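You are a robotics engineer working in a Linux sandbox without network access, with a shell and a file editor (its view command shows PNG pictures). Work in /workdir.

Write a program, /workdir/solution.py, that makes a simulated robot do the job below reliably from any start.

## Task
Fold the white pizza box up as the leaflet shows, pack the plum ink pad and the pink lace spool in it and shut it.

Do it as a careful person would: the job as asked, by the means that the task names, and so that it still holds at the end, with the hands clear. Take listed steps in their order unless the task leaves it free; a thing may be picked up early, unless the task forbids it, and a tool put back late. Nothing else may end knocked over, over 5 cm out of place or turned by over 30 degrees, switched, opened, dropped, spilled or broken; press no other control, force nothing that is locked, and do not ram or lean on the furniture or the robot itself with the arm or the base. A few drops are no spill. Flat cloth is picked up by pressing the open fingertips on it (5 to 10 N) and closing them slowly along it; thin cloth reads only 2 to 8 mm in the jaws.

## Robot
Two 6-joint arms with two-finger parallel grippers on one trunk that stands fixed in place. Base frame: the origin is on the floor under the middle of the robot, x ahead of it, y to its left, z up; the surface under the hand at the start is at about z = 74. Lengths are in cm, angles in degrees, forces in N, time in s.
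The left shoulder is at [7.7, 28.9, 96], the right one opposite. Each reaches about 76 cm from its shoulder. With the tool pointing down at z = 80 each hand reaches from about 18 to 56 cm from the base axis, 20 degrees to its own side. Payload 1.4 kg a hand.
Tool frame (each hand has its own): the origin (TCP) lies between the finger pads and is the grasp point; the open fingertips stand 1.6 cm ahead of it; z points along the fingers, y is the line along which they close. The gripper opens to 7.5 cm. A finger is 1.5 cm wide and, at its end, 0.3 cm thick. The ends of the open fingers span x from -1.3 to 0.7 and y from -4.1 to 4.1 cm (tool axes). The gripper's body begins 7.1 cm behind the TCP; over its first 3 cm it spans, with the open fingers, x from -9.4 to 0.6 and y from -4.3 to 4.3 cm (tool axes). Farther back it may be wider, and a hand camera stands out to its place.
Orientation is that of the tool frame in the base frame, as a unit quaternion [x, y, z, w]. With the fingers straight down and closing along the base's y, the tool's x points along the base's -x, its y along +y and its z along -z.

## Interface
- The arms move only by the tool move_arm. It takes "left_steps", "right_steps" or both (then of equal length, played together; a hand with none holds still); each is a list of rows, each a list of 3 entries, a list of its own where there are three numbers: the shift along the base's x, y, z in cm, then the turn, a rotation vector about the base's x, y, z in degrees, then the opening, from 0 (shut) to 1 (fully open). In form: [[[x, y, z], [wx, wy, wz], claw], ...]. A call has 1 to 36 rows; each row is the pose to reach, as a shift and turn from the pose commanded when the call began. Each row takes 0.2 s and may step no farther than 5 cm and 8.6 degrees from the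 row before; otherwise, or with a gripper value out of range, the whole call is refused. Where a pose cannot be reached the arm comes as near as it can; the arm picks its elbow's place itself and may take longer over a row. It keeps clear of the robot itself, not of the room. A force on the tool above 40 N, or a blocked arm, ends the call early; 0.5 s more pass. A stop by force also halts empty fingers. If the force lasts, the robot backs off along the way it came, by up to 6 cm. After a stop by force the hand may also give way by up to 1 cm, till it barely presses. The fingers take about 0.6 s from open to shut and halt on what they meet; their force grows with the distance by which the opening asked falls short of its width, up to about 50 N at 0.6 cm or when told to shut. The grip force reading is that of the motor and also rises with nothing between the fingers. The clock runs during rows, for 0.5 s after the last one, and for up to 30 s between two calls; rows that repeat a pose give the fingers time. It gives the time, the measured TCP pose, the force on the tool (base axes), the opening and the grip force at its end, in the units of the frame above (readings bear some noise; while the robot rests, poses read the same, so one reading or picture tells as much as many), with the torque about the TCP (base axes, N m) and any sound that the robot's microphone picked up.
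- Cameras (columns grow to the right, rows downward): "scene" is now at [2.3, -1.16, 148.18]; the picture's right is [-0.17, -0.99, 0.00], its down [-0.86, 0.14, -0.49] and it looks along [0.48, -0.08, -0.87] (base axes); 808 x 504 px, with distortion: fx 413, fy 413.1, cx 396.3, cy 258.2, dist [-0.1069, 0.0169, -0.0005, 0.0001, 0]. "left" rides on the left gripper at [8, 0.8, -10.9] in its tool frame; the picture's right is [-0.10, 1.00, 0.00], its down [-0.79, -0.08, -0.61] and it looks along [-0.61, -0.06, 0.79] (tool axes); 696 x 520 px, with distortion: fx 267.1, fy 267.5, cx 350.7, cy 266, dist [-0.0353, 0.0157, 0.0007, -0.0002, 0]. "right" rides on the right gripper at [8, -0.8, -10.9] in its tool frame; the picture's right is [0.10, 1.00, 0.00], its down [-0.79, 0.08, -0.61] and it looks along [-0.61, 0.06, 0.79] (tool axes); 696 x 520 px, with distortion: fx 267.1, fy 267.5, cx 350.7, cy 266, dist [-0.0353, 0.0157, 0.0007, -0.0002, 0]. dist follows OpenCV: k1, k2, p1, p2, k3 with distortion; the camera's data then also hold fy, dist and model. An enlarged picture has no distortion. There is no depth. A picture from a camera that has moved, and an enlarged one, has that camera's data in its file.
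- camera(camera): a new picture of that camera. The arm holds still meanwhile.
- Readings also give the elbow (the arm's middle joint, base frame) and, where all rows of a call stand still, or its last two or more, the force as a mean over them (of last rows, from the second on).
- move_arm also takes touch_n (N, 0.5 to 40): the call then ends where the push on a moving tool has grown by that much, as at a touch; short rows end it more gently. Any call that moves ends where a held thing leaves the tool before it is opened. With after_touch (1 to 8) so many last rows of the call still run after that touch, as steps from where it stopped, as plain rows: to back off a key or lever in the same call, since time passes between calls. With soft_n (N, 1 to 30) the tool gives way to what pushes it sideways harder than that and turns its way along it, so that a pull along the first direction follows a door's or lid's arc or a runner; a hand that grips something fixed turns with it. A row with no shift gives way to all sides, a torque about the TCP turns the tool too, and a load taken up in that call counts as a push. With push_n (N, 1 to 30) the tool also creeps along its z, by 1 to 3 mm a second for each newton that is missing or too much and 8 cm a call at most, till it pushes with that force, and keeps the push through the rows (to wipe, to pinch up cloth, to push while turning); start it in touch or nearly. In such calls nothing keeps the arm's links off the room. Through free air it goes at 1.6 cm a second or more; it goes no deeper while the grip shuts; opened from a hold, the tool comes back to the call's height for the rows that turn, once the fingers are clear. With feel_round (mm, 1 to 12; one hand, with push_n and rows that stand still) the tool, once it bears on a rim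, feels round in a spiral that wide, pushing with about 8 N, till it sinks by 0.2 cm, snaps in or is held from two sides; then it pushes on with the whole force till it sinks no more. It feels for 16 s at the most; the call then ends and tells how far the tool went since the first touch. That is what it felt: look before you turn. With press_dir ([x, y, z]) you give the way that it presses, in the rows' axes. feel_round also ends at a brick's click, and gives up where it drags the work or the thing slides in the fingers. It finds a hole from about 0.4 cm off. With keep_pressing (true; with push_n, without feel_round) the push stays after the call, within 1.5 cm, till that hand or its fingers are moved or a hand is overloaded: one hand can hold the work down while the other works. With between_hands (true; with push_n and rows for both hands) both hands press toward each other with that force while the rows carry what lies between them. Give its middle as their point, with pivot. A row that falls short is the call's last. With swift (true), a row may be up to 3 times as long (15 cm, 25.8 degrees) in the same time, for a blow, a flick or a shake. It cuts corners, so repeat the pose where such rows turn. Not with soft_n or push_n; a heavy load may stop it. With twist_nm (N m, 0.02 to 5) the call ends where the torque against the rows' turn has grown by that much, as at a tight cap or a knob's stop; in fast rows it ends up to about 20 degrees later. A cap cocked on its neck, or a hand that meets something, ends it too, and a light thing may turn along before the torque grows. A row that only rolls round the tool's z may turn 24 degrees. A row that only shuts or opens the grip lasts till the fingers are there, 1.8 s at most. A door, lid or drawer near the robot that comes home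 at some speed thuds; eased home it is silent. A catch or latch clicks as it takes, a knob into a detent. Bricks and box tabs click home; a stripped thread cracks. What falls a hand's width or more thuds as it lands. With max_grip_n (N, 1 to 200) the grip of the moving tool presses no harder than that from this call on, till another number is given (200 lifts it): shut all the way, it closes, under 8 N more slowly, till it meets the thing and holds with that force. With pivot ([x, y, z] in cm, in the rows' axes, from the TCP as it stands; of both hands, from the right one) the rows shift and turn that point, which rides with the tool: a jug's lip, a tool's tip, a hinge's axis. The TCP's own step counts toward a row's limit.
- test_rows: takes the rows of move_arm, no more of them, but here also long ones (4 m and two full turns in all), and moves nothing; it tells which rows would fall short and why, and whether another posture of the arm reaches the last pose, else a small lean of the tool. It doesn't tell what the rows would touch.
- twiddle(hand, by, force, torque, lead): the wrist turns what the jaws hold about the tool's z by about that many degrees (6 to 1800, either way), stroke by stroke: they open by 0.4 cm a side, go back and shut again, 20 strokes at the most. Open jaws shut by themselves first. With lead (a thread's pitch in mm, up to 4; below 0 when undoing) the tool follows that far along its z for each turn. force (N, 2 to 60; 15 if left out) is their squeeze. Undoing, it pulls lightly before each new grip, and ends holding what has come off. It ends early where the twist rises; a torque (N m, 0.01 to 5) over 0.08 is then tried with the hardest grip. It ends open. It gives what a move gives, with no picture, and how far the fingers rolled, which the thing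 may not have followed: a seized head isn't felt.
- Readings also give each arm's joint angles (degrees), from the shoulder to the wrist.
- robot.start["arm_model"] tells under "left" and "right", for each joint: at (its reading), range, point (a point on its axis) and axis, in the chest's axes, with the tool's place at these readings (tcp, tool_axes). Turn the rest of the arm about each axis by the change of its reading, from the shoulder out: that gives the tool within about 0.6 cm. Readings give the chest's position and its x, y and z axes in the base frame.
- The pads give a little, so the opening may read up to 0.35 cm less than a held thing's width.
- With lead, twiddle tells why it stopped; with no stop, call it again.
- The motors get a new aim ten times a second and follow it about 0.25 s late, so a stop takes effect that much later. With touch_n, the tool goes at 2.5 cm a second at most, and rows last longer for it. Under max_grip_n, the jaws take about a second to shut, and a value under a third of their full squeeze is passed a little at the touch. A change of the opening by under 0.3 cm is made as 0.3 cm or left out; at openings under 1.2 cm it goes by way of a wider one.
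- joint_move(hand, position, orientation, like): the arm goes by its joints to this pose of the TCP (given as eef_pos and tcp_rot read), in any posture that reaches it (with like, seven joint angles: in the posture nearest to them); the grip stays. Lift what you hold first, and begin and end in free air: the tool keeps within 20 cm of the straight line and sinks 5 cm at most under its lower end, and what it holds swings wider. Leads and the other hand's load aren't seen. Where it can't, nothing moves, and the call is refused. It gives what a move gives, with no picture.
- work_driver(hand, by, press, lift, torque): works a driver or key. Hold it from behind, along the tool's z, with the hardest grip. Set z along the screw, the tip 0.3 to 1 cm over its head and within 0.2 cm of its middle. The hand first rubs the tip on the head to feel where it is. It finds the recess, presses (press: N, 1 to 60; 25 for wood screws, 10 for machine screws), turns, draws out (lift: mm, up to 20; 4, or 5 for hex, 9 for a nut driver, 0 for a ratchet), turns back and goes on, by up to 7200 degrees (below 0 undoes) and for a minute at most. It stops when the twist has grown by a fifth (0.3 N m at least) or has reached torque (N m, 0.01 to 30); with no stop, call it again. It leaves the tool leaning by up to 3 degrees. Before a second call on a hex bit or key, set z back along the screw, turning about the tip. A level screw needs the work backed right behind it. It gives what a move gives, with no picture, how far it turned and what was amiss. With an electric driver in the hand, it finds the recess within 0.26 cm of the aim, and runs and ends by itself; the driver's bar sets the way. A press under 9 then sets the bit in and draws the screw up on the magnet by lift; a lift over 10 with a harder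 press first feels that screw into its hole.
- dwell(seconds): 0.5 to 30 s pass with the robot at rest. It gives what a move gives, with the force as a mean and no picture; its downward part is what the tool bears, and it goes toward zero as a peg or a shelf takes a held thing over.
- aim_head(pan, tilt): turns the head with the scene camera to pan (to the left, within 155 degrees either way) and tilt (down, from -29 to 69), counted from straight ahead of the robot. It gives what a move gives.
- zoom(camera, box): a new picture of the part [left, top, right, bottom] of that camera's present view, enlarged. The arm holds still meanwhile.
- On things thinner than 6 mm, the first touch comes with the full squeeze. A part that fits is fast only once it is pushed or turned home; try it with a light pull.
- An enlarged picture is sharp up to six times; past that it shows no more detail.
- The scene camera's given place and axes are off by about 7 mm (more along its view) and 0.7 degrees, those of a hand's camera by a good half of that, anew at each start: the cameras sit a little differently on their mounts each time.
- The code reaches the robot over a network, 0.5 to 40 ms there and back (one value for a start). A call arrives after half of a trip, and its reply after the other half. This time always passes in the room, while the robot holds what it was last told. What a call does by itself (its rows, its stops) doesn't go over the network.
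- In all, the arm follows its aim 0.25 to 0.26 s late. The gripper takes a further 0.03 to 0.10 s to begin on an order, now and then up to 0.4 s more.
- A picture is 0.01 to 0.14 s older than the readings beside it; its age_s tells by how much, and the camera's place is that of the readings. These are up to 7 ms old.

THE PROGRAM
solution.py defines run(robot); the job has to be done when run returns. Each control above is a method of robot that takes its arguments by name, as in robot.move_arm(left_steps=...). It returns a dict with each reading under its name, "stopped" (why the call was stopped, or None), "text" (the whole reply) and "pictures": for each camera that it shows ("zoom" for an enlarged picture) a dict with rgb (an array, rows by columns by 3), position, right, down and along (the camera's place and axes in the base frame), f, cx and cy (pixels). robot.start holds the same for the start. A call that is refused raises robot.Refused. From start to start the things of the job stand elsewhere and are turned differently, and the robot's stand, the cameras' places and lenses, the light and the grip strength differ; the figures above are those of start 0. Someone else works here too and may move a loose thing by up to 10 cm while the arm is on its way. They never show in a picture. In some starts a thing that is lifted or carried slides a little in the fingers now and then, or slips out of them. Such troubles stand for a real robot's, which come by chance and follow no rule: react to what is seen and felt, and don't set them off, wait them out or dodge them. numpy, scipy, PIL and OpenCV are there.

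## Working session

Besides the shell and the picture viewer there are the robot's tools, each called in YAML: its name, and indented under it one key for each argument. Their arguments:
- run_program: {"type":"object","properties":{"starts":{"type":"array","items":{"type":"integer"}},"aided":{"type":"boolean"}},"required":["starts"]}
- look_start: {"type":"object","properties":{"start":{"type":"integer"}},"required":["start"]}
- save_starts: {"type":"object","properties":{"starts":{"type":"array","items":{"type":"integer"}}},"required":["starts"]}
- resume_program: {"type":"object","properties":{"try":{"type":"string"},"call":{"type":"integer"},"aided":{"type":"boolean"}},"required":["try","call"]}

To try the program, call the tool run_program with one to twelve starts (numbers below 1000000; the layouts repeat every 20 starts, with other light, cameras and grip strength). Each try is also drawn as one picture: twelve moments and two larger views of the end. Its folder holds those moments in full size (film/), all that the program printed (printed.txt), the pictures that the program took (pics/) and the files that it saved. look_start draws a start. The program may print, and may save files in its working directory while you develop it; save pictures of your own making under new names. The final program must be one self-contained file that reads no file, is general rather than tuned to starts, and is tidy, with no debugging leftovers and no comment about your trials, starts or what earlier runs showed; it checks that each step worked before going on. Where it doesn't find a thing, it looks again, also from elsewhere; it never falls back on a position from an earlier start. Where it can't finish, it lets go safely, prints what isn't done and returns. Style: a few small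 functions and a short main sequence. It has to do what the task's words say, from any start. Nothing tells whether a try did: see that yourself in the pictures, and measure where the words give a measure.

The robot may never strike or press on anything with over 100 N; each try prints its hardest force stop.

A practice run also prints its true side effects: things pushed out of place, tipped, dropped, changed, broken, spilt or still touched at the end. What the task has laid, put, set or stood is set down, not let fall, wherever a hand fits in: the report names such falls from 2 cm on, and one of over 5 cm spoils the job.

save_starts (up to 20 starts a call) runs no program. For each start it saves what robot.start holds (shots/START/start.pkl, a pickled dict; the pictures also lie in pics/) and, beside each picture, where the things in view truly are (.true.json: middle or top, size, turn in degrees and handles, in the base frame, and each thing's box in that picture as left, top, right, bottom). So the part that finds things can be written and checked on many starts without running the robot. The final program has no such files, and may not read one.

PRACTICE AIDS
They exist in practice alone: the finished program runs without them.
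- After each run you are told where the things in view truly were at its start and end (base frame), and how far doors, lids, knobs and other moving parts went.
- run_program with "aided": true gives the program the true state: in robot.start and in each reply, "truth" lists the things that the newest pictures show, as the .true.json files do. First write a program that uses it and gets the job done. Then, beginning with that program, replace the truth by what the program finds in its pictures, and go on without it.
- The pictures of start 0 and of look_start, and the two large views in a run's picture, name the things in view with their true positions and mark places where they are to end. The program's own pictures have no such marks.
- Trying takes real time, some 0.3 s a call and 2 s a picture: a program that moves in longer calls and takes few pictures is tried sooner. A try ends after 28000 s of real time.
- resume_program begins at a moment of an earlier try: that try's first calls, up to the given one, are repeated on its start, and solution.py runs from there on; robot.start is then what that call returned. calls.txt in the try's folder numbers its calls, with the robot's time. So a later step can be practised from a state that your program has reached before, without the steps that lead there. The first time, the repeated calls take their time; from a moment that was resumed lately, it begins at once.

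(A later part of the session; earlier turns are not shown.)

```bash
cd /workdir && cat src/c_cell.py
```

```text
# ---------------------------------------------------------------- the robot and what it knows

Way = namedtuple("Way", "p R opening tip force")
WORLD = box_at(0, 0, 0)
ROOMY_PLACES = np.array([[40.0, 6.0, 0.0], [40.0, 14.0, -16.0]])


class Stopped(Exception):
    """A move did not end as planned; the step has to be begun anew."""


def way_in(frame, point, R, opening=0.0, finger=0, force=(0, 0, 0), part=TIP):
    """A way point: a finger's tip (0: the middle between both) at this point, pressing with this force."""
    tip, R = part + finger * opening / 2 * Y, frame[1] @ R
    return Way(frame[0] + frame[1] @ point - R @ tip, R, opening, tip, frame[1] @ force)


def in_step(ways):
    """Pairs up the hands' way points; a hand that has run out of them stays at its last."""
    count = max(map(len, ways.values()))
    return [{hand: own[min(i, len(own) - 1)] for hand, own in ways.items()} for i in range(count)]


def parked(hand):
    return way_in(WORLD, (30, 42 * SIGN[hand], 22), attitude(140 * SIGN[hand]), OPEN)


class Cell:
    def __init__(self, robot):
        self.robot, self.reply = robot, robot.start
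        self.model = {hand: ArmModel(hand) for hand in HANDS}
        self.aim = {hand: self.read(hand) for hand in HANDS}
        self.opening, self.unsure = dict.fromkeys(HANDS, OPEN), set(HANDS)
        self.box, self.angles = box_at(*ROOMY_PLACES[0]), dict.fromkeys(PANELS, 0.0)
        self.eye, self.obstacles, self.distances, self.table_edge = None, np.zeros(GRID.shape[:2], np.uint8), None, 0.0
        self.bare, self.items, self.pinching, self.clicks = None, {}, False, 0

    def call(self, control, **arguments):
        try:
            self.reply = {**self.reply, **getattr(self.robot, control)(**arguments)}
        except self.robot.Refused as why:
            raise Stopped(why) from why
        self.clicks += self.reply["text"].count("click")
        return self.reply

    def wait(self, seconds):
        self.call("dwell", seconds=seconds)

    def read(self, hand):
        return np.array(self.reply[hand + "_eef_pos"], float), Rotation.from_quat(self.reply[hand + "_tcp_rot"]).as_matrix()

    def width(self, hand):
        return self.reply[hand + "_width"]

    def feel(self, hand, tip):
        """Where this point of the tool truly is and the force that it exerts, from the joints' give."""
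        q = joints(hand, *self.read(hand))
        give = joints(hand, *self.aim[hand]) - q
        p, R = self.model[hand].tool(q - give * SERVO / FLEX)
        weight = np.array([1, 1, 1, 7, 7, 7])
        return p + R @ tip, np.linalg.lstsq(torques(hand, q, tip, np.eye(3)) * weight[:, None], weight * SERVO * np.radians(give), rcond=None)[0]

    def way(self, *arguments, **options):
        return way_in(self.box, *arguments, **options)

    def swing(self, hand, way):
        """Way points that take the hand to this one by an even turn of its joints."""
        model = self.model[hand]
        start, end = joints(hand, *self.aim[hand]), joints(hand, *model.order(way))
        stops = np.linspace(start, end, int(abs(end - start).max() / 7) + 2)[1:-1]
        return [Way(*model.tool(q), way.opening, TIP, np.zeros(3)) for q in stops] + [way]

    def move(self, ways, cm=3.0, deg=7.5, **options):
        """Takes each hand through its way points, at most cm and deg a row."""
        goals = [{hand: (*self.model[hand].order(way), way.opening) for hand, way in stage.items()} for stage in in_step(ways)]
        for _ in range(12):
            rows = self.rows_through(goals, cm, deg)
            goals = self.play(rows[:36], options) + rows[36:]
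            if not goals:
                return
        raise Stopped("the move does not come to an end")

    def rows_through(self, goals, cm, deg):
        rows, last = [], dict(self.aim)
        for goal in goals:
            legs = {hand: (p - last[hand][0], turn_of(R @ last[hand][1].T)) for hand, (p, R, _) in goal.items()}
            count = max(1, *(math.ceil(max(np.linalg.norm(shift) / cm, np.linalg.norm(spin) / deg) - 1e-3) for shift, spin in legs.values()))
            rows += [{hand: (last[hand][0] + shift * i / count, turn(spin * i / count) @ last[hand][1], goal[hand][2])
                      for hand, (shift, spin) in legs.items()} for i in range(1, count + 1)]
            last.update(goal)
        return rows

    def play(self, rows, options):
        """One call of move_arm. Returns the rows that are left if it ended because card slid out of the jaws."""
        steps = {hand + "_steps": [[(row[hand][0] - self.aim[hand][0]).tolist(), turn_of(row[hand][1] @ self.aim[hand][1].T).tolist(),
                                    min(row[hand][2] / OPEN, 1.0)] for row in rows] for hand in rows[0]}
        reply = self.call("move_arm", **steps, **options)
        for hand, (p, R, opening) in rows[-1].items():
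            self.aim[hand], self.opening[hand] = (p, R), opening
        meant = {hand: (*self.aim[hand], self.opening[hand]) for hand in HANDS}
        short = [hand for hand in HANDS if hand + " hand out of reach" in reply["text"]]
        for hand in HANDS if reply["stopped"] else short:
            self.aim[hand] = self.read(hand)
            self.unsure.add(hand)
        if reply["stopped"] and "left the tool" in reply["stopped"]:
            row = re.search(r"row (\d+)", reply["stopped"])
            return [{**meant, **rest} for rest in rows[min(int(row[1]) if row else 36, len(rows)) - 1:]]
        if reply["stopped"] or short:
            raise Stopped(reply["stopped"] or "out of reach")
        return []

    def raised(self, hand, way):
        """This way point with the whole arm swung up from the shoulder."""
        p, R = links(hand, joints(hand, way.p, way.R) - [0, 14, 0, 0, 0, 0])[:2]
        return way._replace(p=p, R=R)

    def go(self, hand, ways, **options):
        self.move({hand: ways}, **options)

    def park(self, *hands):
        """Takes the hands aside. After a stop only a move by the joints makes the commanded pose known again."""
        self.move({hand: self.swing(hand, parked(hand)) for hand in hands}, cm=4.5, deg=8.4)
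        for hand in sorted(self.unsure & set(hands)):
            p, R = self.aim[hand]
            with suppress(Stopped):
                self.call("joint_move", hand=hand, position=p.tolist(), orientation=Rotation.from_matrix(R).as_quat().tolist())
                self.unsure.remove(hand)

    def touch(self, hand, way):
        """Lowers the fingertip on to the surface at this way point and corrects the arm's height by it."""
        in_air = np.clip(self.feel(hand, way.tip)[1][2], -4, 0)
        for depth in np.arange(0, 1.7, 0.2):
            self.go(hand, [way._replace(p=way.p - depth * UP)] * 2, cm=0.4)
            tip, force = self.feel(hand, way.tip)
            if force[2] < in_air - 6:
                self.model[hand].x[2] -= tip[2] - (way.p + way.R @ way.tip)[2]
                return
        raise Stopped("nothing under the fingertip")

    def picture(self, around, half=120):
        """An enlarged picture of these points from the head."""
        pixels = self.eye.pixels(around)
        size = np.array(self.eye.image.shape[1::-1])
        half = min(max(half, *((np.ptp(pixels, axis=0) / 2 + 18) * [1, 1.6])), 300) * np.array([1, 1 / 1.6])
        middle = np.clip((pixels.min(0) + pixels.max(0)) / 2, half, size - half)
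        reply = self.call("zoom", camera="scene", box=[int(edge) for edge in (*(middle - half), *(middle + half))])
        return Camera(reply["pictures"]["zoom"]).at(self.eye.p, self.eye.R)

    def evidence(self, cam):
        return card_evidence(cam, hidden_by_robot(cam, [links(hand, joints(hand, *self.read(hand))) for hand in HANDS]))

    def look(self, *free, **expected):
        """Measures the box's place and the named creases anew; returns how far the box has moved."""
        self.angles.update(expected)
        before = corners(self.box, self.angles)
        for _ in range(3):
            cam, place = self.picture(corners(self.box, self.angles)), place_of(self.box)
            rows, columns = np.array([(20, 90), (20, 170), (80, 90), (80, 170)]).T
            lift = cv2.getPerspectiveTransform(np.float32([columns, rows]).T.copy(), np.float32(cam.pixels(GRID[rows, columns])))
            backdrop = cv2.warpPerspective(self.obstacles, lift, cam.image.shape[1::-1])
            found, angles, fit = fit_box(cam, self.evidence(cam), backdrop, place, self.angles, [*free, *expected])
            self.box, self.angles = box_at(*found), {**self.angles, **angles}
            if fit > 0.75 and math.dist(found[:2], place[:2]) < 2:
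                return np.linalg.norm(corners(self.box, self.angles)[:4] - before[:4], axis=1).max()
        raise Stopped("the box does not look as it should")

    def make_sure(self):
        """Ends the step if the box is no longer where the hands are heading."""
        if self.look() > 1.5:
            raise Stopped("the box has been moved")

    def clearance(self, points, berth=0.0):
        """How far each point is from the leaflet, which leans back, and from the items with this berth round them."""
        height = points[:, 2] - TABLE
        cells = (points[:, :2] - 0.45 * height[:, None] * [1, 0] - GRID[0, 0, :2]) / CELL
        gaps = [0.9 * map_coordinates(self.distances, cells.T, order=1, mode="nearest")]
        for item, place in self.items.values():
            beside = abs((points - [*place[:2], TABLE]) @ turn(place[2] * UP))[:, :2] - item.rim.max(0)[:2]
            gaps.append(np.maximum(beside.max(1) - berth, height - item.height - 3 * berth))
        return np.min(gaps, axis=0)


class Rehearsal(Cell):
    """Takes down the poses of a step without moving, to judge where the box should lie for it."""

    def __init__(self, cell, act, berth=0.0):
        self.__dict__.update(cell.__dict__, angles=dict(cell.angles), stages=[{}], latest={}, shapes=[], berth=berth)
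        self.look()
        act(self)

    def call(self, control, **arguments):
        return self.reply

    def swing(self, hand, way):
        return [way]

    def move(self, ways, **options):
        stages = in_step(ways)
        self.latest = stages[-1]
        for stage in stages:
            known = self.stages[-1]
            change = max(np.linalg.norm(way.p - known[hand].p) / 3 + np.linalg.norm(way.R - known[hand].R) / 0.5
                         + np.linalg.norm(way.force - known[hand].force) / 8 if hand in known else 9 for hand, way in stage.items())
            if change > (0.3 if stage is stages[-1] else 1):
                self.stages.append({**known, **stage})

    def park(self, *hands):
        self.stages.append({hand: way for hand, way in self.stages[-1].items() if hand not in hands})

    def touch(self, hand, way):
        self.go(hand, [way])

    def feel(self, hand, tip):
        way = self.latest[hand]
        return way.p + way.R @ tip, way.force

    def look(self, *free, **expected):
        self.angles.update(expected)
        self.shapes.append(rim_of(WORLD, self.angles) - WORLD[0])
        return 0.0

    def margins(self, place):
        """The room (about in cm) that the step has with the box at this place, by what limits it."""
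        box = box_at(*place)
        R = box[1] @ self.box[1].T
        shape = np.vstack(self.shapes) @ box[1].T + box[0]
        found = {"table": [place[0] - 5.5 - self.table_edge + 1], "things": [self.clearance(shape, self.berth).min()],
                 "joints": [], "trunk": [], "arms": [9]}
        solids = {}
        for stage in self.stages:
            for hand, way in stage.items():
                if id(way) not in solids:
                    there = way._replace(p=box[0] + R @ (way.p - self.box[0]), R=R @ way.R, force=R @ way.force)
                    solids[id(way)] = self.judge(hand, there, found)
            if len(stage) == 2:
                left, right = (solids[id(way)] for way in stage.values())
                found["arms"] += [gap_between(left[0], right[0]), gap_between(left[1], right[1]) - 0.5]
        return {limit: min(values) for limit, values in found.items()}

    def judge(self, hand, way, found):
        q = joints(hand, *self.model[hand].order(way))
        told, true = links(hand, q).frames, links(hand, joints(hand, way.p, way.R)).frames
        fingers = np.vstack([(FINGER_SPHERES + [0, 0, way.opening / 2, 0, 0]) * [1, 1, side, 1, 1] for side in (1, -1)])
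        found["table"].append(2 + (way.p[0] - self.table_edge - 1) * np.clip(-way.force[2] / 8, 0, 1))
        found["joints"].append((np.minimum(q - LIMITS[:, 0], LIMITS[:, 1] - q) / [3, 3, 7, 3, 3, 3]).min() - math.dist(true[0][0], way.p))
        for frames in (told, true):
            centres, radii = spheres(HAND_SPHERES, frames)
            beyond = centres[:, ::2] - TRUNK_CORNER
            found["trunk"].append((np.hypot(*np.maximum(beyond, 0).T) + np.minimum(beyond.max(1), 0) - radii).min() - 0.5)
        centres, radii = spheres(np.vstack([HAND_SPHERES[2:], fingers]), true)
        found["things"].append((self.clearance(centres) - radii).min())
        return spheres(ARM_SPHERES, told), spheres(np.vstack([ARM_SPHERES, fingers]), true)

    def best_place(self):
        """Where the box lies now if there is room enough, else the nearest place with more of it."""
        here = place_of(self.box)

        def crowding(place):
            room = np.array(list(self.margins(place).values()))
            return np.log(np.exp(-2 * room).sum() + math.exp(-4)) / 2 + 0.02 * np.linalg.norm((place - here) * [1, 1, 0.3]) + (place[2] / 40) ** 4

        staying = crowding(here)
        if staying < -1.2:
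            return here
        start = min(here, *ROOMY_PLACES, key=crowding)
        simplex = np.vstack([start, start + np.diag([4, -5, 10])])
        best = minimize(crowding, start, method="Nelder-Mead", options=dict(initial_simplex=simplex, maxfev=70, xatol=0.4, fatol=0.03))
        return best.x if best.fun < staying - 0.25 else here
```

```bash
cd /workdir && cat src/d_survey.py src/e_folding.py
```

```text
# ---------------------------------------------------------------- getting to know the room and the arms

# Poses of the left hand for looking at the blank: x and y from its middle, height, azimuth, lean, tilt.
VIEWS = ((-6, 8, 13, 170, -5, 0), (-6, 12, 10, 150, 0, 15), (-8, 8, 8, 120, 35, -10), (0, 12, 8, 82, 35, 10), (-2, 8, 11, 82, 0, -45),
         (-10, -8, 9, 82, 35, -20), (2, -10, 8, 82, 30, -10), (-2, -12, 10, 105, 35, 30), (0, 14, 11, 150, 20, 50), (2, 16, 11, 180, 5, 50),
         (0, 10, 8, 210, 35, 10), (0, 8, 8, 225, 20, -10), (-2, 0, 11, 225, -5, 45), (-8, -10, 8, 220, 5, 0))


def survey(cell):
    """Finds the blank and takes it as the measure of where the head's camera truly is."""
    cell.park(*HANDS)
    for pan, tilt in ((5, 63), (0, 68), (18, 56), (-18, 56)):
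        cell.call("aim_head", pan=pan, tilt=tilt)
        cell.eye = Camera(cell.call("camera", camera="scene")["pictures"]["scene"])
        place, fit = find_blank(cell.eye.from_above(cell.evidence(cell.eye)))
        if fit > 0.55:
            break
    else:
        return False
    cell.box = box_at(*place)
    map_table(cell)
    cell.look()
    cam, _, _ = fit_flat(cell.picture(corners(cell.box, {})), cell.box[0], cell.box, (8, 4, 2, 2), 0.8, 0.8)
    cell.eye = cell.eye.at(cam.p, cam.R)
    map_table(cell)
    return True


def map_table(cell):
    """Maps the tall white things that stand beyond the blank, and where the table is bare."""
    white = cell.eye.from_above(cell.evidence(cell.eye))
    red, green, _ = cell.eye.from_above(cell.eye.image).transpose(2, 0, 1) + 1
    outline = (FACES @ cell.box[1].T + cell.box[0] - GRID[0, 0])[..., 1::-1] / CELL
    blank = cv2.dilate(fill(np.zeros(white.shape, np.uint8), outline, 1), np.ones((5, 5))) > 0
    redness, x = red / green, GRID[..., 0]
    beyond = (x > cell.box[0][0] + 8) & ~blank & (white > 0) & (redness < np.median(redness[blank]) + 0.07)
    solid = cv2.morphologyEx(cv2.morphologyEx(beyond.astype(np.uint8), cv2.MORPH_CLOSE, np.ones((3, 3))), cv2.MORPH_OPEN, np.ones((17, 17)))
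    _, labels = cv2.connectedComponents(solid)
    cell.obstacles = solid * np.isin(labels, labels[x > 75])    # what is tall hides the table far behind it
    cell.distances = CELL * (cv2.distanceTransform(1 - cell.obstacles, cv2.DIST_L2, 5) - cv2.distanceTransform(cell.obstacles, cv2.DIST_L2, 5))
    wood = (white < 0) & (redness < np.median(redness[white < 0]) + 0.08)
    cell.bare = CELL * cv2.distanceTransform(cv2.medianBlur((wood | blank).astype(np.uint8), 3), cv2.DIST_L2, 5)
    on_table = np.median(cell.bare[:, abs(GRID[0, :, 1]) < 25], axis=1) > 2
    cell.table_edge = min(corners(cell.box, {})[:, 0].min(), x[on_table, 0].min(initial=99) - 2)


def sight_of_blank(cell, hand, cam, read, reaches):
    """What a picture from the hand tells of its camera's true place; None if the blank's rim is not found."""
    model, q = cell.model[hand], joints(hand, *read)
    centre = model.tool(q)[0]
    seen, firmness, hits = fit_flat(model.camera(cam, read), centre, cell.box, reaches, reaches[0] / 12, reaches[0] / 6)
    spread = np.linalg.inv(firmness + 1e-3 * np.eye(6)) + np.diag(np.repeat([0.08, 0.12], 3) ** 2)
    return (cam, read, q, seen, centre, np.linalg.cholesky(np.linalg.inv(spread)).T) if hits > 40 else None


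def calibrate(cell, hand):
    """Learns how far the arm's readings are off by looking at the flat blank from several sides."""
    model, s = cell.model[hand], SIGN[hand]
    middle = np.array([np.clip(cell.box[0][0], 37, 44), cell.box[0][1] / 2 - 3 + 3 * (s > 0), 0])
    pictures, fingertips, sights = [], [], []
    for x, y, w, azimuth, lean, tilt in VIEWS:
        way = way_in(WORLD, middle + (x, s * y, w), attitude(s * azimuth, lean, s * tilt), OPEN)
        with suppress(Stopped):
            cell.go(hand, cell.swing(hand, way) + [way] * 2, cm=4.5, deg=8.4)
        cam, read = Camera(cell.call("camera", camera=hand)["pictures"][hand]), cell.read(hand)
        pictures.append((cam, read))
        tips = finger_corners(cam, read, cell.width(hand))
        fingertips += [(cam, read, *tips)] if tips else []
        sights += filter(None, [sight_of_blank(cell, hand, cam, read, (50, 30, 16, 8, 4, 2)[min(2 * len(sights), 2):])])
        model.learn(fingertips, sights)
    cell.park(hand)
    sights = list(filter(None, (sight_of_blank(cell, hand, cam, read, (8, 4, 2)) for cam, read in pictures)))
    misfit = model.learn(fingertips, sights)
    return cell.look() < 0.3 and len(sights) > len(VIEWS) // 2 and np.median(abs(misfit)) < 1.5


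# ---------------------------------------------------------------- the tray

def hold_down(cell, hand, u, v, lean, force, tilt=0, azimuth=90):
    """Pins the blank to the table with the shut fingers."""
    R, depth = attitude(azimuth * SIGN[hand], lean, tilt), 0.1
    cell.go(hand, cell.swing(hand, cell.way((u, v, 9), R)))
    cell.make_sure()
    cell.go(hand, [cell.way((u, v, w), R) for w in (1.2, 0.6, CARD - depth, CARD - depth)])
    for _ in range(4):
        cell.go(hand, [cell.way((u, v, CARD - depth), R, force=force)], cm=0.4)
        lack = cell.feel(hand, TIP)[1][2] - force[2]
        if abs(lack) < 2.5:
            break
        depth += np.clip(lack / 30, -0.25, 0.25)
    return [cell.way((u, v, w), R) for w in (0.2, 1.0)], [cell.way((u, v, 9), R)]


def let_go(cell, hand, hold):
    cell.go(hand, hold[0], cm=0.5)
    cell.go(hand, hold[1])
    cell.park(hand)


def stop_holding(cell, hand, hold):
    cell.park(OTHER[hand])
    let_go(cell, hand, hold)


def lift_edge(cell, hand, hinge, outward, edge, azimuth, lean, pushes, top):
    """Presses a finger's pad against a cut edge, which lies so far out from a crease and so high, and swings it up."""
    R, finger = facing(azimuth, lean, 5, outward)
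    length, flat = math.hypot(*edge), edge[1] < 1

    def at(angle, out=0.1, up=0.0, push=0.0, down=0.0):
        c, n = cs(angle + math.degrees(math.atan2(edge[1], edge[0])))
        along, across = c * outward + n * UP, c * UP - n * outward
        bending = np.interp(angle, (0, 13, 40), (0, 29, 41)) / length if push else 0
        point = hinge + (length + out) * along + (up - edge[1] + 0.5 * (not flat)) * UP
        return cell.way(point, R, 6, finger, bending * across - push * along - flat * down * UP)

    cell.go(hand, cell.swing(hand, at(0, 0.9, 8)) + [at(0, 0.9, 1)])
    if flat:
        cell.touch(hand, at(0, 0.9))
    cell.go(hand, [at(0, 0.9, 0.5), at(0, 0.8, 0.2), at(0, 0.7, down=4)], cm=0.6)
    cell.go(hand, [at(0, push=newton, down=4) for newton in np.linspace(1, pushes[0], 7)], cm=1)
    cell.go(hand, [at(top * share, push=np.interp(share, (0, 1), pushes)) for share in np.linspace(0, 1, 19) ** 1.3], cm=2)
    cell.wait(3)
    cell.go(hand, [at(top, 0, push=pushes[1] / 2), at(top, 0), at(top - 15, 0.5), at(top - 25, 2.5, 1), at(top - 25, 2.5, 7)], cm=2)


def side_hand(s):
    return "left" if s > 0 else "right"


def crease_side(cell, s, attempt):
    """Pins a side and swings the rest of the blank up by its opposite edge, which leaves the side raised a little."""
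    hand, (c, n) = side_hand(-s), cs(max(cell.angles[SIDE[-s]], 0))
    hold = hold_down(cell, side_hand(s), 9.7 * s, -4, 22, (-3 * s, 0, -14), tilt=10)
    lift_edge(cell, hand, (8.65 * s, -4, 0), -s * X, (17.3 + 4.8 * c, 4.8 * n), 90 * SIGN[hand], 38, (9.5 + attempt, 8.5 + attempt), 48)
    stop_holding(cell, side_hand(s), hold)
    cell.look(SIDE[-s], **{SIDE[s]: 16})


def raise_side(cell, s, attempt):
    """Pushes a creased side over, well beyond upright, so that it springs back to upright."""
    hand, start, top = side_hand(s), cell.angles[SIDE[s]], 154 + 2 * attempt
    R, finger = facing(90 * SIGN[hand], 38, 0, s * X)

    def at(out, w, opening, push=0.0):
        return cell.way((s * (8.9 + out), 0.3 * SIGN[hand], w), R, opening, -finger, (-s * push, 0, 0))

    def under_edge(angle, out=0.0, up=0.0, push=0.0):
        c, n = cs(angle)
        below = min(4.8 * cs(start)[1] - 0.15, 1.6)
        return at(4.8 * c + 0.14 * n + 0.3 * below + out, 4.8 * n - below + up, np.interp(angle, (30, 85), (0, OPEN)), push)

    def on_face(angle):
        c, n = cs(angle - 2)
        return at(3.9 * c, 0.14 + 3.9 * n, OPEN)

    hold = hold_down(cell, OTHER[hand], -1.6 * s, 0, 38, (6 * s, 0, -19), tilt=10)
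    cell.go(hand, cell.swing(hand, under_edge(start, 1, 7)) + [under_edge(start, 1, 2.5)])
    if start < 22:    # a first stroke, to get the fingertip well below the edge for the second
        cell.go(hand, [under_edge(start, 1), under_edge(start, push=3), *(under_edge(angle, push=9.5) for angle in np.linspace(start + 4, 58, 8))], cm=1)
        cell.wait(2)
        cell.go(hand, [under_edge(50, push=3), under_edge(35), under_edge(25, 1)], cm=1)
        start = 26
    cell.go(hand, [under_edge(start, 1), *(under_edge(angle, push=min(1 + (angle - start) / 6, 5)) for angle in np.linspace(start, 90, 9))], cm=1)
    for _ in range(22):    # the arm is too soft to follow the arc blindly
        tip, force = cell.feel(hand, on_face(90).tip)
        u, _, w = (tip - cell.box[0]) @ cell.box[1]
        angle = math.degrees(math.atan2(w - 0.14, s * u - 8.9)) + 2
        if angle > top - 1.5 or np.linalg.norm(force) > 21:
            break
        cell.go(hand, [on_face(min(angle + np.interp(angle, (125, 140), (12, 5)), top))._replace(force=force)], cm=0.6)
    cell.wait(8)
    cell.go(hand, [on_face(angle) for angle in np.linspace(top - 12, 90, 5)] + [under_edge(84, 0.8, 0.7), under_edge(84, 0.8, 6)], cm=1.5)
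    stop_holding(cell, OTHER[hand], hold)
    cell.look(**{SIDE[s]: 92, ear_name(s, "left"): -30, ear_name(s, "right"): -30})


def ear_name(s, hand):
    return f"{SIDE[s]} {'front' if hand == 'left' else 'back'} ear"


def fold_ear(cell, s, hand, attempt):
    """Grips an ear from above and twists it in."""
    t, wall, now = SIGN[hand], cell.angles[SIDE[s]], cell.angles[ear_name(s, hand)]
    start, top = max(now, 0 if s > 0 else 22), 153 + attempt

    def at(angle, opening=0.0, up=0.0, loose=0.0):
        along, across = (np.array([-s * n, t * c, 0]) for c, n in (cs(angle), cs(angle + 90)))
        azimuth = math.degrees(math.atan2(along[1], along[0]))
        R, out = (attitude(azimuth, 20), 5.1 - 0.5 * loose) if s > 0 else (attitude(azimuth + 180), 3.6 - 1.3 * loose)
        side = cell.box[0] + cell.box[1] @ (8.65 * s, 7.58 * t, 0), cell.box[1] @ turn(-s * (1.5 + loose * (wall - 91.5)) * Y)
        return way_in(side, (2.4 + up) * UP + out * along + loose * 3 * cs(now - start)[1] * across, R, opening)

    hold = hold_down(cell, OTHER[hand], 0, -15.5 * t, 30, (0, 0, -8))
    cell.go(hand, cell.swing(hand, at(start, 7, 6, 1)) + [at(start, 7, 0, 1)])
    cell.go(hand, [at(start, 7 * share, 0, share) for share in (0.8, 0.6, 0.4, 0.2, 0, 0, 0, 0)], max_grip_n=20)
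    cell.go(hand, [at(angle) for angle in np.linspace(start, top, 19)], deg=8)
    cell.wait(6)
    cell.go(hand, [at(angle) for angle in np.linspace(top, 93, 8)] + [at(93, 2.5)] * 4 + [at(93, 2.5, 6)], deg=8)
    stop_holding(cell, OTHER[hand], hold)
    cell.look(SIDE[s], **{ear_name(s, hand): 91})


def before_front(cell, v, w, opening, tilt, side, force=(0, 0), u=-1, lean=17):
    """The left hand across the front wall, with its outer (1) or inner (-1) fingertip at v, w."""
    R, outer = facing(180, lean, tilt, Y)
    return cell.way((u, v, w), R, opening, side * outer, (0, *force))


def outside_front(panel, v, **angles):
    """Where (v, w) a point on the underside of the flat front gets to."""
    R, t = folded(angles)[panel]
    return (R @ (0, v, -CARD / 2) + t)[1:]


def lift_front(cell, attempt):
    hold = hold_down(cell, "right", 0, -4.5, 38, (0, 4, -16))
    lift_edge(cell, "left", (0, 13.2, 0), Y, (4.75, 0), 180, 25, (13.5 + attempt, 8 + attempt), 39 + 2 * attempt)
    stop_holding(cell, "right", hold)
    cell.look(inner=16)


def raise_front(cell, attempt):
    """Slides a finger under the lifted front, stands the wall up and bends its top over the ears."""
    def at(v, w, tilt=62, force=(0, 0)):
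        return before_front(cell, v, w, 5.5, tilt, 1, force, lean=12)

    def pushing(front, top, inner, force):
        return at(*outside_front("inner", 14.1, front=front, top=top, inner=inner), np.interp(front, (20, 80), (62, 45)), force)

    def rising(front):
        moment, slant = np.interp(front, (0, 13, 40, 90), (0, 27, 38, 44)), bent - np.interp(front, (20, 90), (15, -10))
        return pushing(front, 10, bent, moment / 6.2 * np.array(cs(front + 90 + slant)))

    bent = np.clip(cell.angles["inner"], 25, 55)
    hold = hold_down(cell, "right", -0.5, -1, 36, (0, 5, -17), -24, 140)
    cell.go("left", cell.swing("left", at(20.5, 8)) + [at(20.5, 1.7)])
    cell.go("left", [at(20.5, 0.2), at(14.1, 0.2, force=(-1, 0))], cm=1)
    cell.go("left", [rising(front) for front in np.linspace(4, 90, 16)], cm=1)
    cell.go("left", [pushing(90, top, 30, force) for top, force in zip(range(15, 76, 15), ((-8, -6), (-8, -9), (-6, -11), (-5, -11), (-4, -11)))], cm=0.4)
    cell.wait(4)
    cell.go("left", [pushing(88, 50, 25, (-4, -2)), pushing(70, 40, 20, (-1, 0)), pushing(40, 35, 20, (0, 0)), at(13.5, 6, 45), at(17, 11, 45)], cm=1.2)
    stop_holding(cell, "right", hold)
    cell.angles.update(top=35, inner=25)
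    cell.look(front=45)


def roll_front(cell, attempt):
    """One finger holds the front wall upright, the other folds the inner wall down and the palm presses its tabs home."""
    def at(v, w, opening, tilt, force=(0, 0), u=-4.5, part=HEEL):
        R, outer = facing(180, -25, tilt, Y)
        return cell.way((u, v, w), R, opening, outer, (0, *force), part)

    def rising(front, out=0.0, push=0.0):
        return at(*outside_front("front", 11.5, front=front) + out * np.array(cs(35)), 6.6, 56, push * np.array(cs(front + 100)))

    def press(inward, *stops):
        cell.go("left", [at(8.04, w, opening, 0, (-inward, -down), 6.3, PALM) for w, opening, down in stops for _ in range(4)], cm=0.6)

    hold = hold_down(cell, "right", -1.5, -3.5, 36, (0, 4, -15), -24, 140)
    cell.go("left", cell.swing("left", rising(35, 9)) + [rising(35, 1)])
    cell.go("left", [rising(35 + 55 * share, push=10 * share) for share in np.linspace(0, 1, 7)], cm=1)
    cell.go("left", [at(8.04, 3.7, opening, 56, (-9, -2)) for opening in (*np.linspace(6.6, 3.8, 9), 3.8, 3.8)], max_grip_n=200)
    folding = ((3.7, 3.8, 35, 3), (3.7, 3.8, 15, 5), (3.6, 3.8, 0, 6), (3.2, 3.5, 0, 7), (2.7, 3.3, 0, 8), (2.2, 3.0, 0, 8))
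    cell.go("left", [at(8.04, w, opening, tilt, (-7, -down)) for w, opening, tilt, down in folding for _ in range(2)], cm=0.8, deg=5)
    press(6, (5.3, 3, 12), (5.15, 2.6, 19), (5.3, 2.6, 5))
    press(1, (5.3, 2.6, 4))
    let_go(cell, "right", hold)
    for narrowest, hardest in ((0.85, 21), (0.85, 25), (0.7, 27), (0.95, 27), (0.8, 27)):
        press(1, (5.4, 2.2, 1), (5.5, 1.6, 0), (5.5, narrowest, 0), (5.5, narrowest, 0))
        press(1, (5.3, narrowest, 9), (5.15, narrowest, 16), (5.05, narrowest, hardest), (5.05, narrowest, hardest), (5.1, 1.8, hardest))
        if cell.clicks:
            press(1, (5.05, 1.8, 27), (5.05, 1.8, 27), (5.3, 1.8, 6))
            break
    cell.go("left", [at(8.4, *stop) for stop in ((2.1, 2, 0), (2.2, 3.5, 3), (2.4, 5, 6), (2.8, 6, 10), (4.5, 6, 20), (7, 6, 25), (12, 6, 25))], cm=1.5)
    cell.park("left")
    cell.angles.update(top=85, inner=95, far=90, near=90)
    cell.look(front=90)


def drag(cell, place):
    """Slides the blank over the table under two fingertips, which trail behind the wrists."""
    start = place_of(cell.box)
    u = np.clip(39 - (start[0] + place[0]) / 2, -3.5, 3.5)
    spots = {"left": (u, 5.5), "right": (u, -15.5)}

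    def spot(hand, place):
        return np.array([*place[:2], 0]) + turn(place[2] * UP) @ (*spots[hand], 0)

    def at(hand, share, w, pull=0.0, push=0.0):
        shift = spot(hand, place) - spot(hand, start)
        ahead = shift / max(np.linalg.norm(shift), 1.0)
        R = turn(13 * np.cross(UP, ahead)) @ attitude(115 * SIGN[hand], 16)
        return way_in(WORLD, spot(hand, start + share * (place - start)) + w * UP, R, force=pull * ahead - push * UP)

    shortest, longest = sorted(np.linalg.norm(spot(hand, place) - spot(hand, start)) for hand in HANDS)
    if shortest < 0.4 * longest:    # it does not turn about a fingertip that stands still, so this is only the first half of a detour
        place = (start + place) / 2 + [0, 4 if start[1] < 5 else -4, 0]
    cell.move({hand: cell.swing(hand, at(hand, 0, 9)) for hand in HANDS})
    cell.make_sure()
    cell.move({hand: [at(hand, 0, 1)] for hand in HANDS})
    for hand in HANDS:
        cell.touch(hand, at(hand, 0, CARD))
    cell.move({hand: [at(hand, share, CARD, 6.5, 9) for share in (*np.linspace(0, 1, 11), 1)] + [at(hand, 1, CARD, 0, 4)]
               for hand in HANDS}, cm=1.2)
    cell.move({hand: [at(hand, 1, w) for w in (1, 9)] for hand in HANDS})
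    cell.park(*HANDS)
    cell.box = box_at(*place)
    cell.look()


# ---------------------------------------------------------------- the lid

def on_front(cell, opening=0.0, up=0.0, box=None):
    depth = 1.3 if len(cell.items) == 2 else 2.4    # clear of what is packed
    return way_in(box or cell.box, (-1, 7.56, depth + up), attitude(180, 10), opening)


def pinch_front(cell):
    """The left hand takes the tray by its front wall."""
    if not cell.pinching:
        cell.go("left", cell.swing("left", on_front(cell, 4, 8)))
        cell.make_sure()
        cell.go("left", [on_front(cell, 4)] + [on_front(cell)] * 5, max_grip_n=200)
        cell.pinching = True
    cell.go("left", [on_front(cell)])


def release_front(cell):
    if cell.pinching:
        cell.go("left", [on_front(cell, 3)] * 3 + [on_front(cell, 3, 8)])
        cell.pinching = False
        cell.park("left")
        cell.look()


def carry(cell, place):
    pinch_front(cell)
    cell.go("left", [on_front(cell, box=box_at(*stop)) for stop in np.linspace(place_of(cell.box), place, 6)[1:]], cm=1.5, deg=4)
    cell.box = box_at(*place)
    cell.look("back", "lid")


def behind(cell, v, w, tilt, opening=0.0, force=(0, 0), side=1):
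    """The right hand lying flat behind the box, with its lower fingertip at v, w."""
    R, lower = facing(180, 12, tilt, -Y)
    return cell.way((0, v, w), R, opening, side * lower, (0, *force))


def outside_lid(back, lid, r, out):
    """The point (v, w) that lies r along the lid and out beyond its middle layer, and the lid's normal."""
    (cb, nb), (c, n) = cs(back), cs(back + lid)
    return np.array([-7.9 - 4.8 * cb - r * c - out * n, 0.14 + 4.8 * nb + r * n - out * c]), np.array([n, c])


def raise_back(cell, attempt):
    """Tips the tray forward to get the right hand under the lid, and pushes the back wall upright."""
    def tipped(angle):
        R, edge = turn(-angle * X), np.array([0, 8.04, 0])
        return on_front(cell, box=(cell.box[0] + cell.box[1] @ (edge - R @ edge), cell.box[1] @ R))

    def on_lid(back, lid, r, tilt=72, out=0.0, push=0.0, slide=0.0):
        point, normal = outside_lid(back, lid, r, 0.3 + out)
        return behind(cell, *point, tilt, force=push * normal + slide * normal[::-1] * [-1, 1])

    pinch_front(cell)
    cell.go("left", [tipped(angle) for angle in (5, 10, 15)], deg=3)
    cell.go("right", cell.swing("right", behind(cell, -38, 14, 65)) + [behind(cell, -36, 6.5, 72), behind(cell, -27.5, 6.5, 72)])
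    cell.move({"left": [tipped(angle) for angle in (12, 8, 4, 0)], "right": [on_lid(12, 12, 16), on_lid(15, 15, 16)]}, cm=1.5, deg=3)
    cell.go("right", [on_lid(25, 20, 16, push=1.5), on_lid(35, 25, 16, push=1.5)], cm=2)
    cell.go("right", [on_lid(back, 25, r, push=30 / (r + 4.5), slide=-1) for back, r in ((45, 10), (50, 7), (55, 4))], cm=2)
    cell.go("right", [on_lid(back, 25, 3.5, 65, push=4.5) for back in (64, 73, 82, 91)], cm=1)
    cell.wait(7)
    cell.go("right", [on_lid(back, 20, 3.5, 70) for back in (80, 65, 50)]
            + [on_lid(45, 20, 3.5, 70, 3), behind(cell, -32, 9, 65), cell.way((0, -34, 20), attitude(200, 20))], cm=2)
    cell.park("right")
    cell.look(back=43, lid=3)


def astride(cell, panel, angles, point, heading, flip, opening):
    """Fingers on both faces of a panel; the point and the fingers' heading are those on the flat blank."""
    R, t = folded({**cell.angles, **angles})[panel]
    along = np.array([*cs(heading), 0])
    return cell.way(R @ (*point, 0) + t, R @ np.column_stack([np.cross(flip * UP, along), flip * UP, along]), opening)


def fold_wing(cell, s, attempt):
    """Grips a wing from the lid's end and twists it in."""
    wing, back, lid = SIDE[s] + " wing", cell.angles["back"], cell.angles["lid"]
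    start, top, r, heading = max(15, cell.angles[wing]), 152, 2.8, 90 + 15 * s
    rest = 0.66 * (top - 14)

    def at(angle, opening=0.0, out=0.0, loose=0.0, share=1.0):
        now = {"lid": lid + share * (60 - back - lid), wing: angle}
        way = astride(cell, wing, now, (s * (8.2 + r), -24.2) - out * np.array(cs(heading)), heading, s, opening)
        slack = r * (cs(angle)[1] - cs(cell.angles[wing])[1])
        return way._replace(p=way.p - loose * slack * cell.box[1] @ folded(cell.angles)["lid"][0][:, 2])

    pinch_front(cell)
    cell.go("right", cell.swing("right", at(start, 7, 7, 1, 0)) + [at(start, 7, 0, 1, 0)])
    cell.go("right", [at(start, 7 * share, 0, share, 0) for share in (1, 0.75, 0.5, 0.25, 0, 0, 0)], max_grip_n=200)
    cell.go("right", [at(start + share * (top - start), share=share) for share in np.linspace(0, 1, 20)], deg=8)
    cell.wait(7)
    cell.go("right", [at(angle) for angle in np.linspace(top, rest, 9)] + [at(rest, 2.5)] * 4 + [at(rest, 2.5, 5.5)], deg=8)
    cell.park("right")
    cell.look("back", "lid", **{wing: 90})


def fold_flap(cell, attempt):
    """Bends the flap just so far that it stays springy: it holds the lid shut by pressing on the front wall."""
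    start, top = np.array([cell.angles[name] for name in ("back", "lid", "flap")]), 105 + 5 * attempt
    bent, rest = np.array([40, 0, top]), np.array([start[0], 5, 0.66 * (top - 14)])

    def at(angles, opening=0.0, out=0.0):
        return astride(cell, "flap", dict(zip(("back", "lid", "flap"), angles)), (1, -29.1 - out), 58, 1, opening)

    pinch_front(cell)
    cell.go("right", cell.swing("right", at(start, 6, 4.5)) + [at(start, 6)] + [at(start)] * 5, max_grip_n=200)
    cell.go("right", [at(angles) for angles in np.linspace(start, bent, 19)], cm=2)
    cell.wait(7)
    cell.go("right", [at(angles) for angles in np.linspace(bent, rest, 9)] + [at(rest, 4)] * 4 + [at(rest, 4, 9)], cm=2)
    cell.park("right")
    cell.look("back", "lid", flap=60)


def shut(cell, attempt):
    """The right hand swings back wall and lid over; the left backs the tray, then tucks the flap in."""
    def backing(push=0.0, v=8.04, w=4.3, opening=1.0):
        return before_front(cell, v, w, opening, 65, 1, (-push, 0), 0, 12)

    def swinging(lid, push, down, back=90, out=0.0):
        """The upper fingertip on the lid and, where it can reach it, the lower one on the back wall."""
        (cb, nb), (c, n) = cs(back), cs(lid)
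        tilt = math.degrees(math.acos(-(0.14 - 0.14 * c + 1.14 * n) / OPEN)) - lid + 90 - back
        lower = np.array([-7.9 - 3.66 * cb - 0.14 * nb, 0.14 + 3.66 * nb - 0.14 * cb])
        hinge, normal = outside_lid(back, lid, 0, 0.3)
        behind_wall = (lower + OPEN * np.array(cs(72)) - hinge) @ normal / normal[0] if tilt > 72 else 0
        return behind(cell, lower[0] - behind_wall - out, lower[1], min(tilt, 72), OPEN, (push, -down))

    def tucking(lid, flap, out=0.0, push=0.0):
        R, t = folded({"back": 90, "lid": lid, "flap": flap})["flap"]
        _, v, w = R @ (0, -29.8, -0.2) + t
        return backing(push, v + out, w, 0)

    release_front(cell)
    back, lid, flap = min(cell.angles["back"], 80), np.clip(cell.angles["lid"], 2, 55), min(cell.angles["flap"], 65)
    cell.go("left", cell.swing("left", before_front(cell, 12, 9, 1, 40, 1, u=0, lean=12)))
    cell.make_sure()
    cell.go("right", cell.swing("right", behind(cell, -34, 12, 60, OPEN)))
    cell.move({"left": [backing(v=10, w=3.5), backing(v=8.2)],
               "right": [behind(cell, -32, 5, 72, OPEN), behind(cell, -25, 2.8, 72, OPEN), swinging(lid, 0, 0, back, 1)]}, cm=2)
    shares = np.linspace(0, 1, 7)
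    cell.move({"left": [backing(2.5 * share) for share in shares],
               "right": [swinging(max(lid, 13 * share), 2.5 * share, 1.2 * share, back + share * (90 - back)) for share in shares]})
    cell.go("right", [swinging(angle, 3, 2.5) for angle in np.arange(65, max(lid, 16), -5)[::-1]], cm=0.5, deg=4)
    cell.move({"left": [backing(2), backing(), backing(v=9, opening=0), backing(v=11, w=6, opening=0), tucking(65, flap, 3.5), tucking(65, flap, 1)],
               "right": [swinging(65, 2, 3), swinging(65, 0, 3)]}, cm=1.2)
    cell.move({"left": [tucking(65, flap + (107 - flap) * share, push=5 * share) for share in shares],
               "right": [swinging(65, 5 * share, 2) for share in shares]})
    lids = (68, 71, 74, 76, 78, 79, 79)
    cell.move({"left": [tucking(angle, 107, push=5) for angle in lids], "right": [swinging(angle + (angle - 65) / 7, 5, 5) for angle in lids]})
    cell.move({"left": [backing(2, 6.9, 5.6, 0), backing(0, 7.6, 5.8, 0), backing(0, 10, 6.5, 0), before_front(cell, 14, 12, 1, 40, 1)],
               "right": [swinging(81, 1, 5), swinging(81, -1, 6), swinging(81, 0, 6)]}, cm=1.5)
    cell.go("right", [swinging(angle, 1, down) for angle, down in ((83, 7), (86, 8), (89, 10), (92, 12), (92, 14))], cm=0.5, deg=4)
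    cell.wait(8)
    cell.go("right", [behind(cell, -8.2, 3.8, 8, OPEN, (0, -8)), behind(cell, -8.5, 4.2, 8, OPEN), behind(cell, -9.3, 5, 8, OPEN),
                      behind(cell, -22, 16, 30, OPEN)], cm=1)
    cell.park(*HANDS)
    cell.wait(5)
    cell.angles["flap"] = 88
    cell.look(back=88, lid=92)
```

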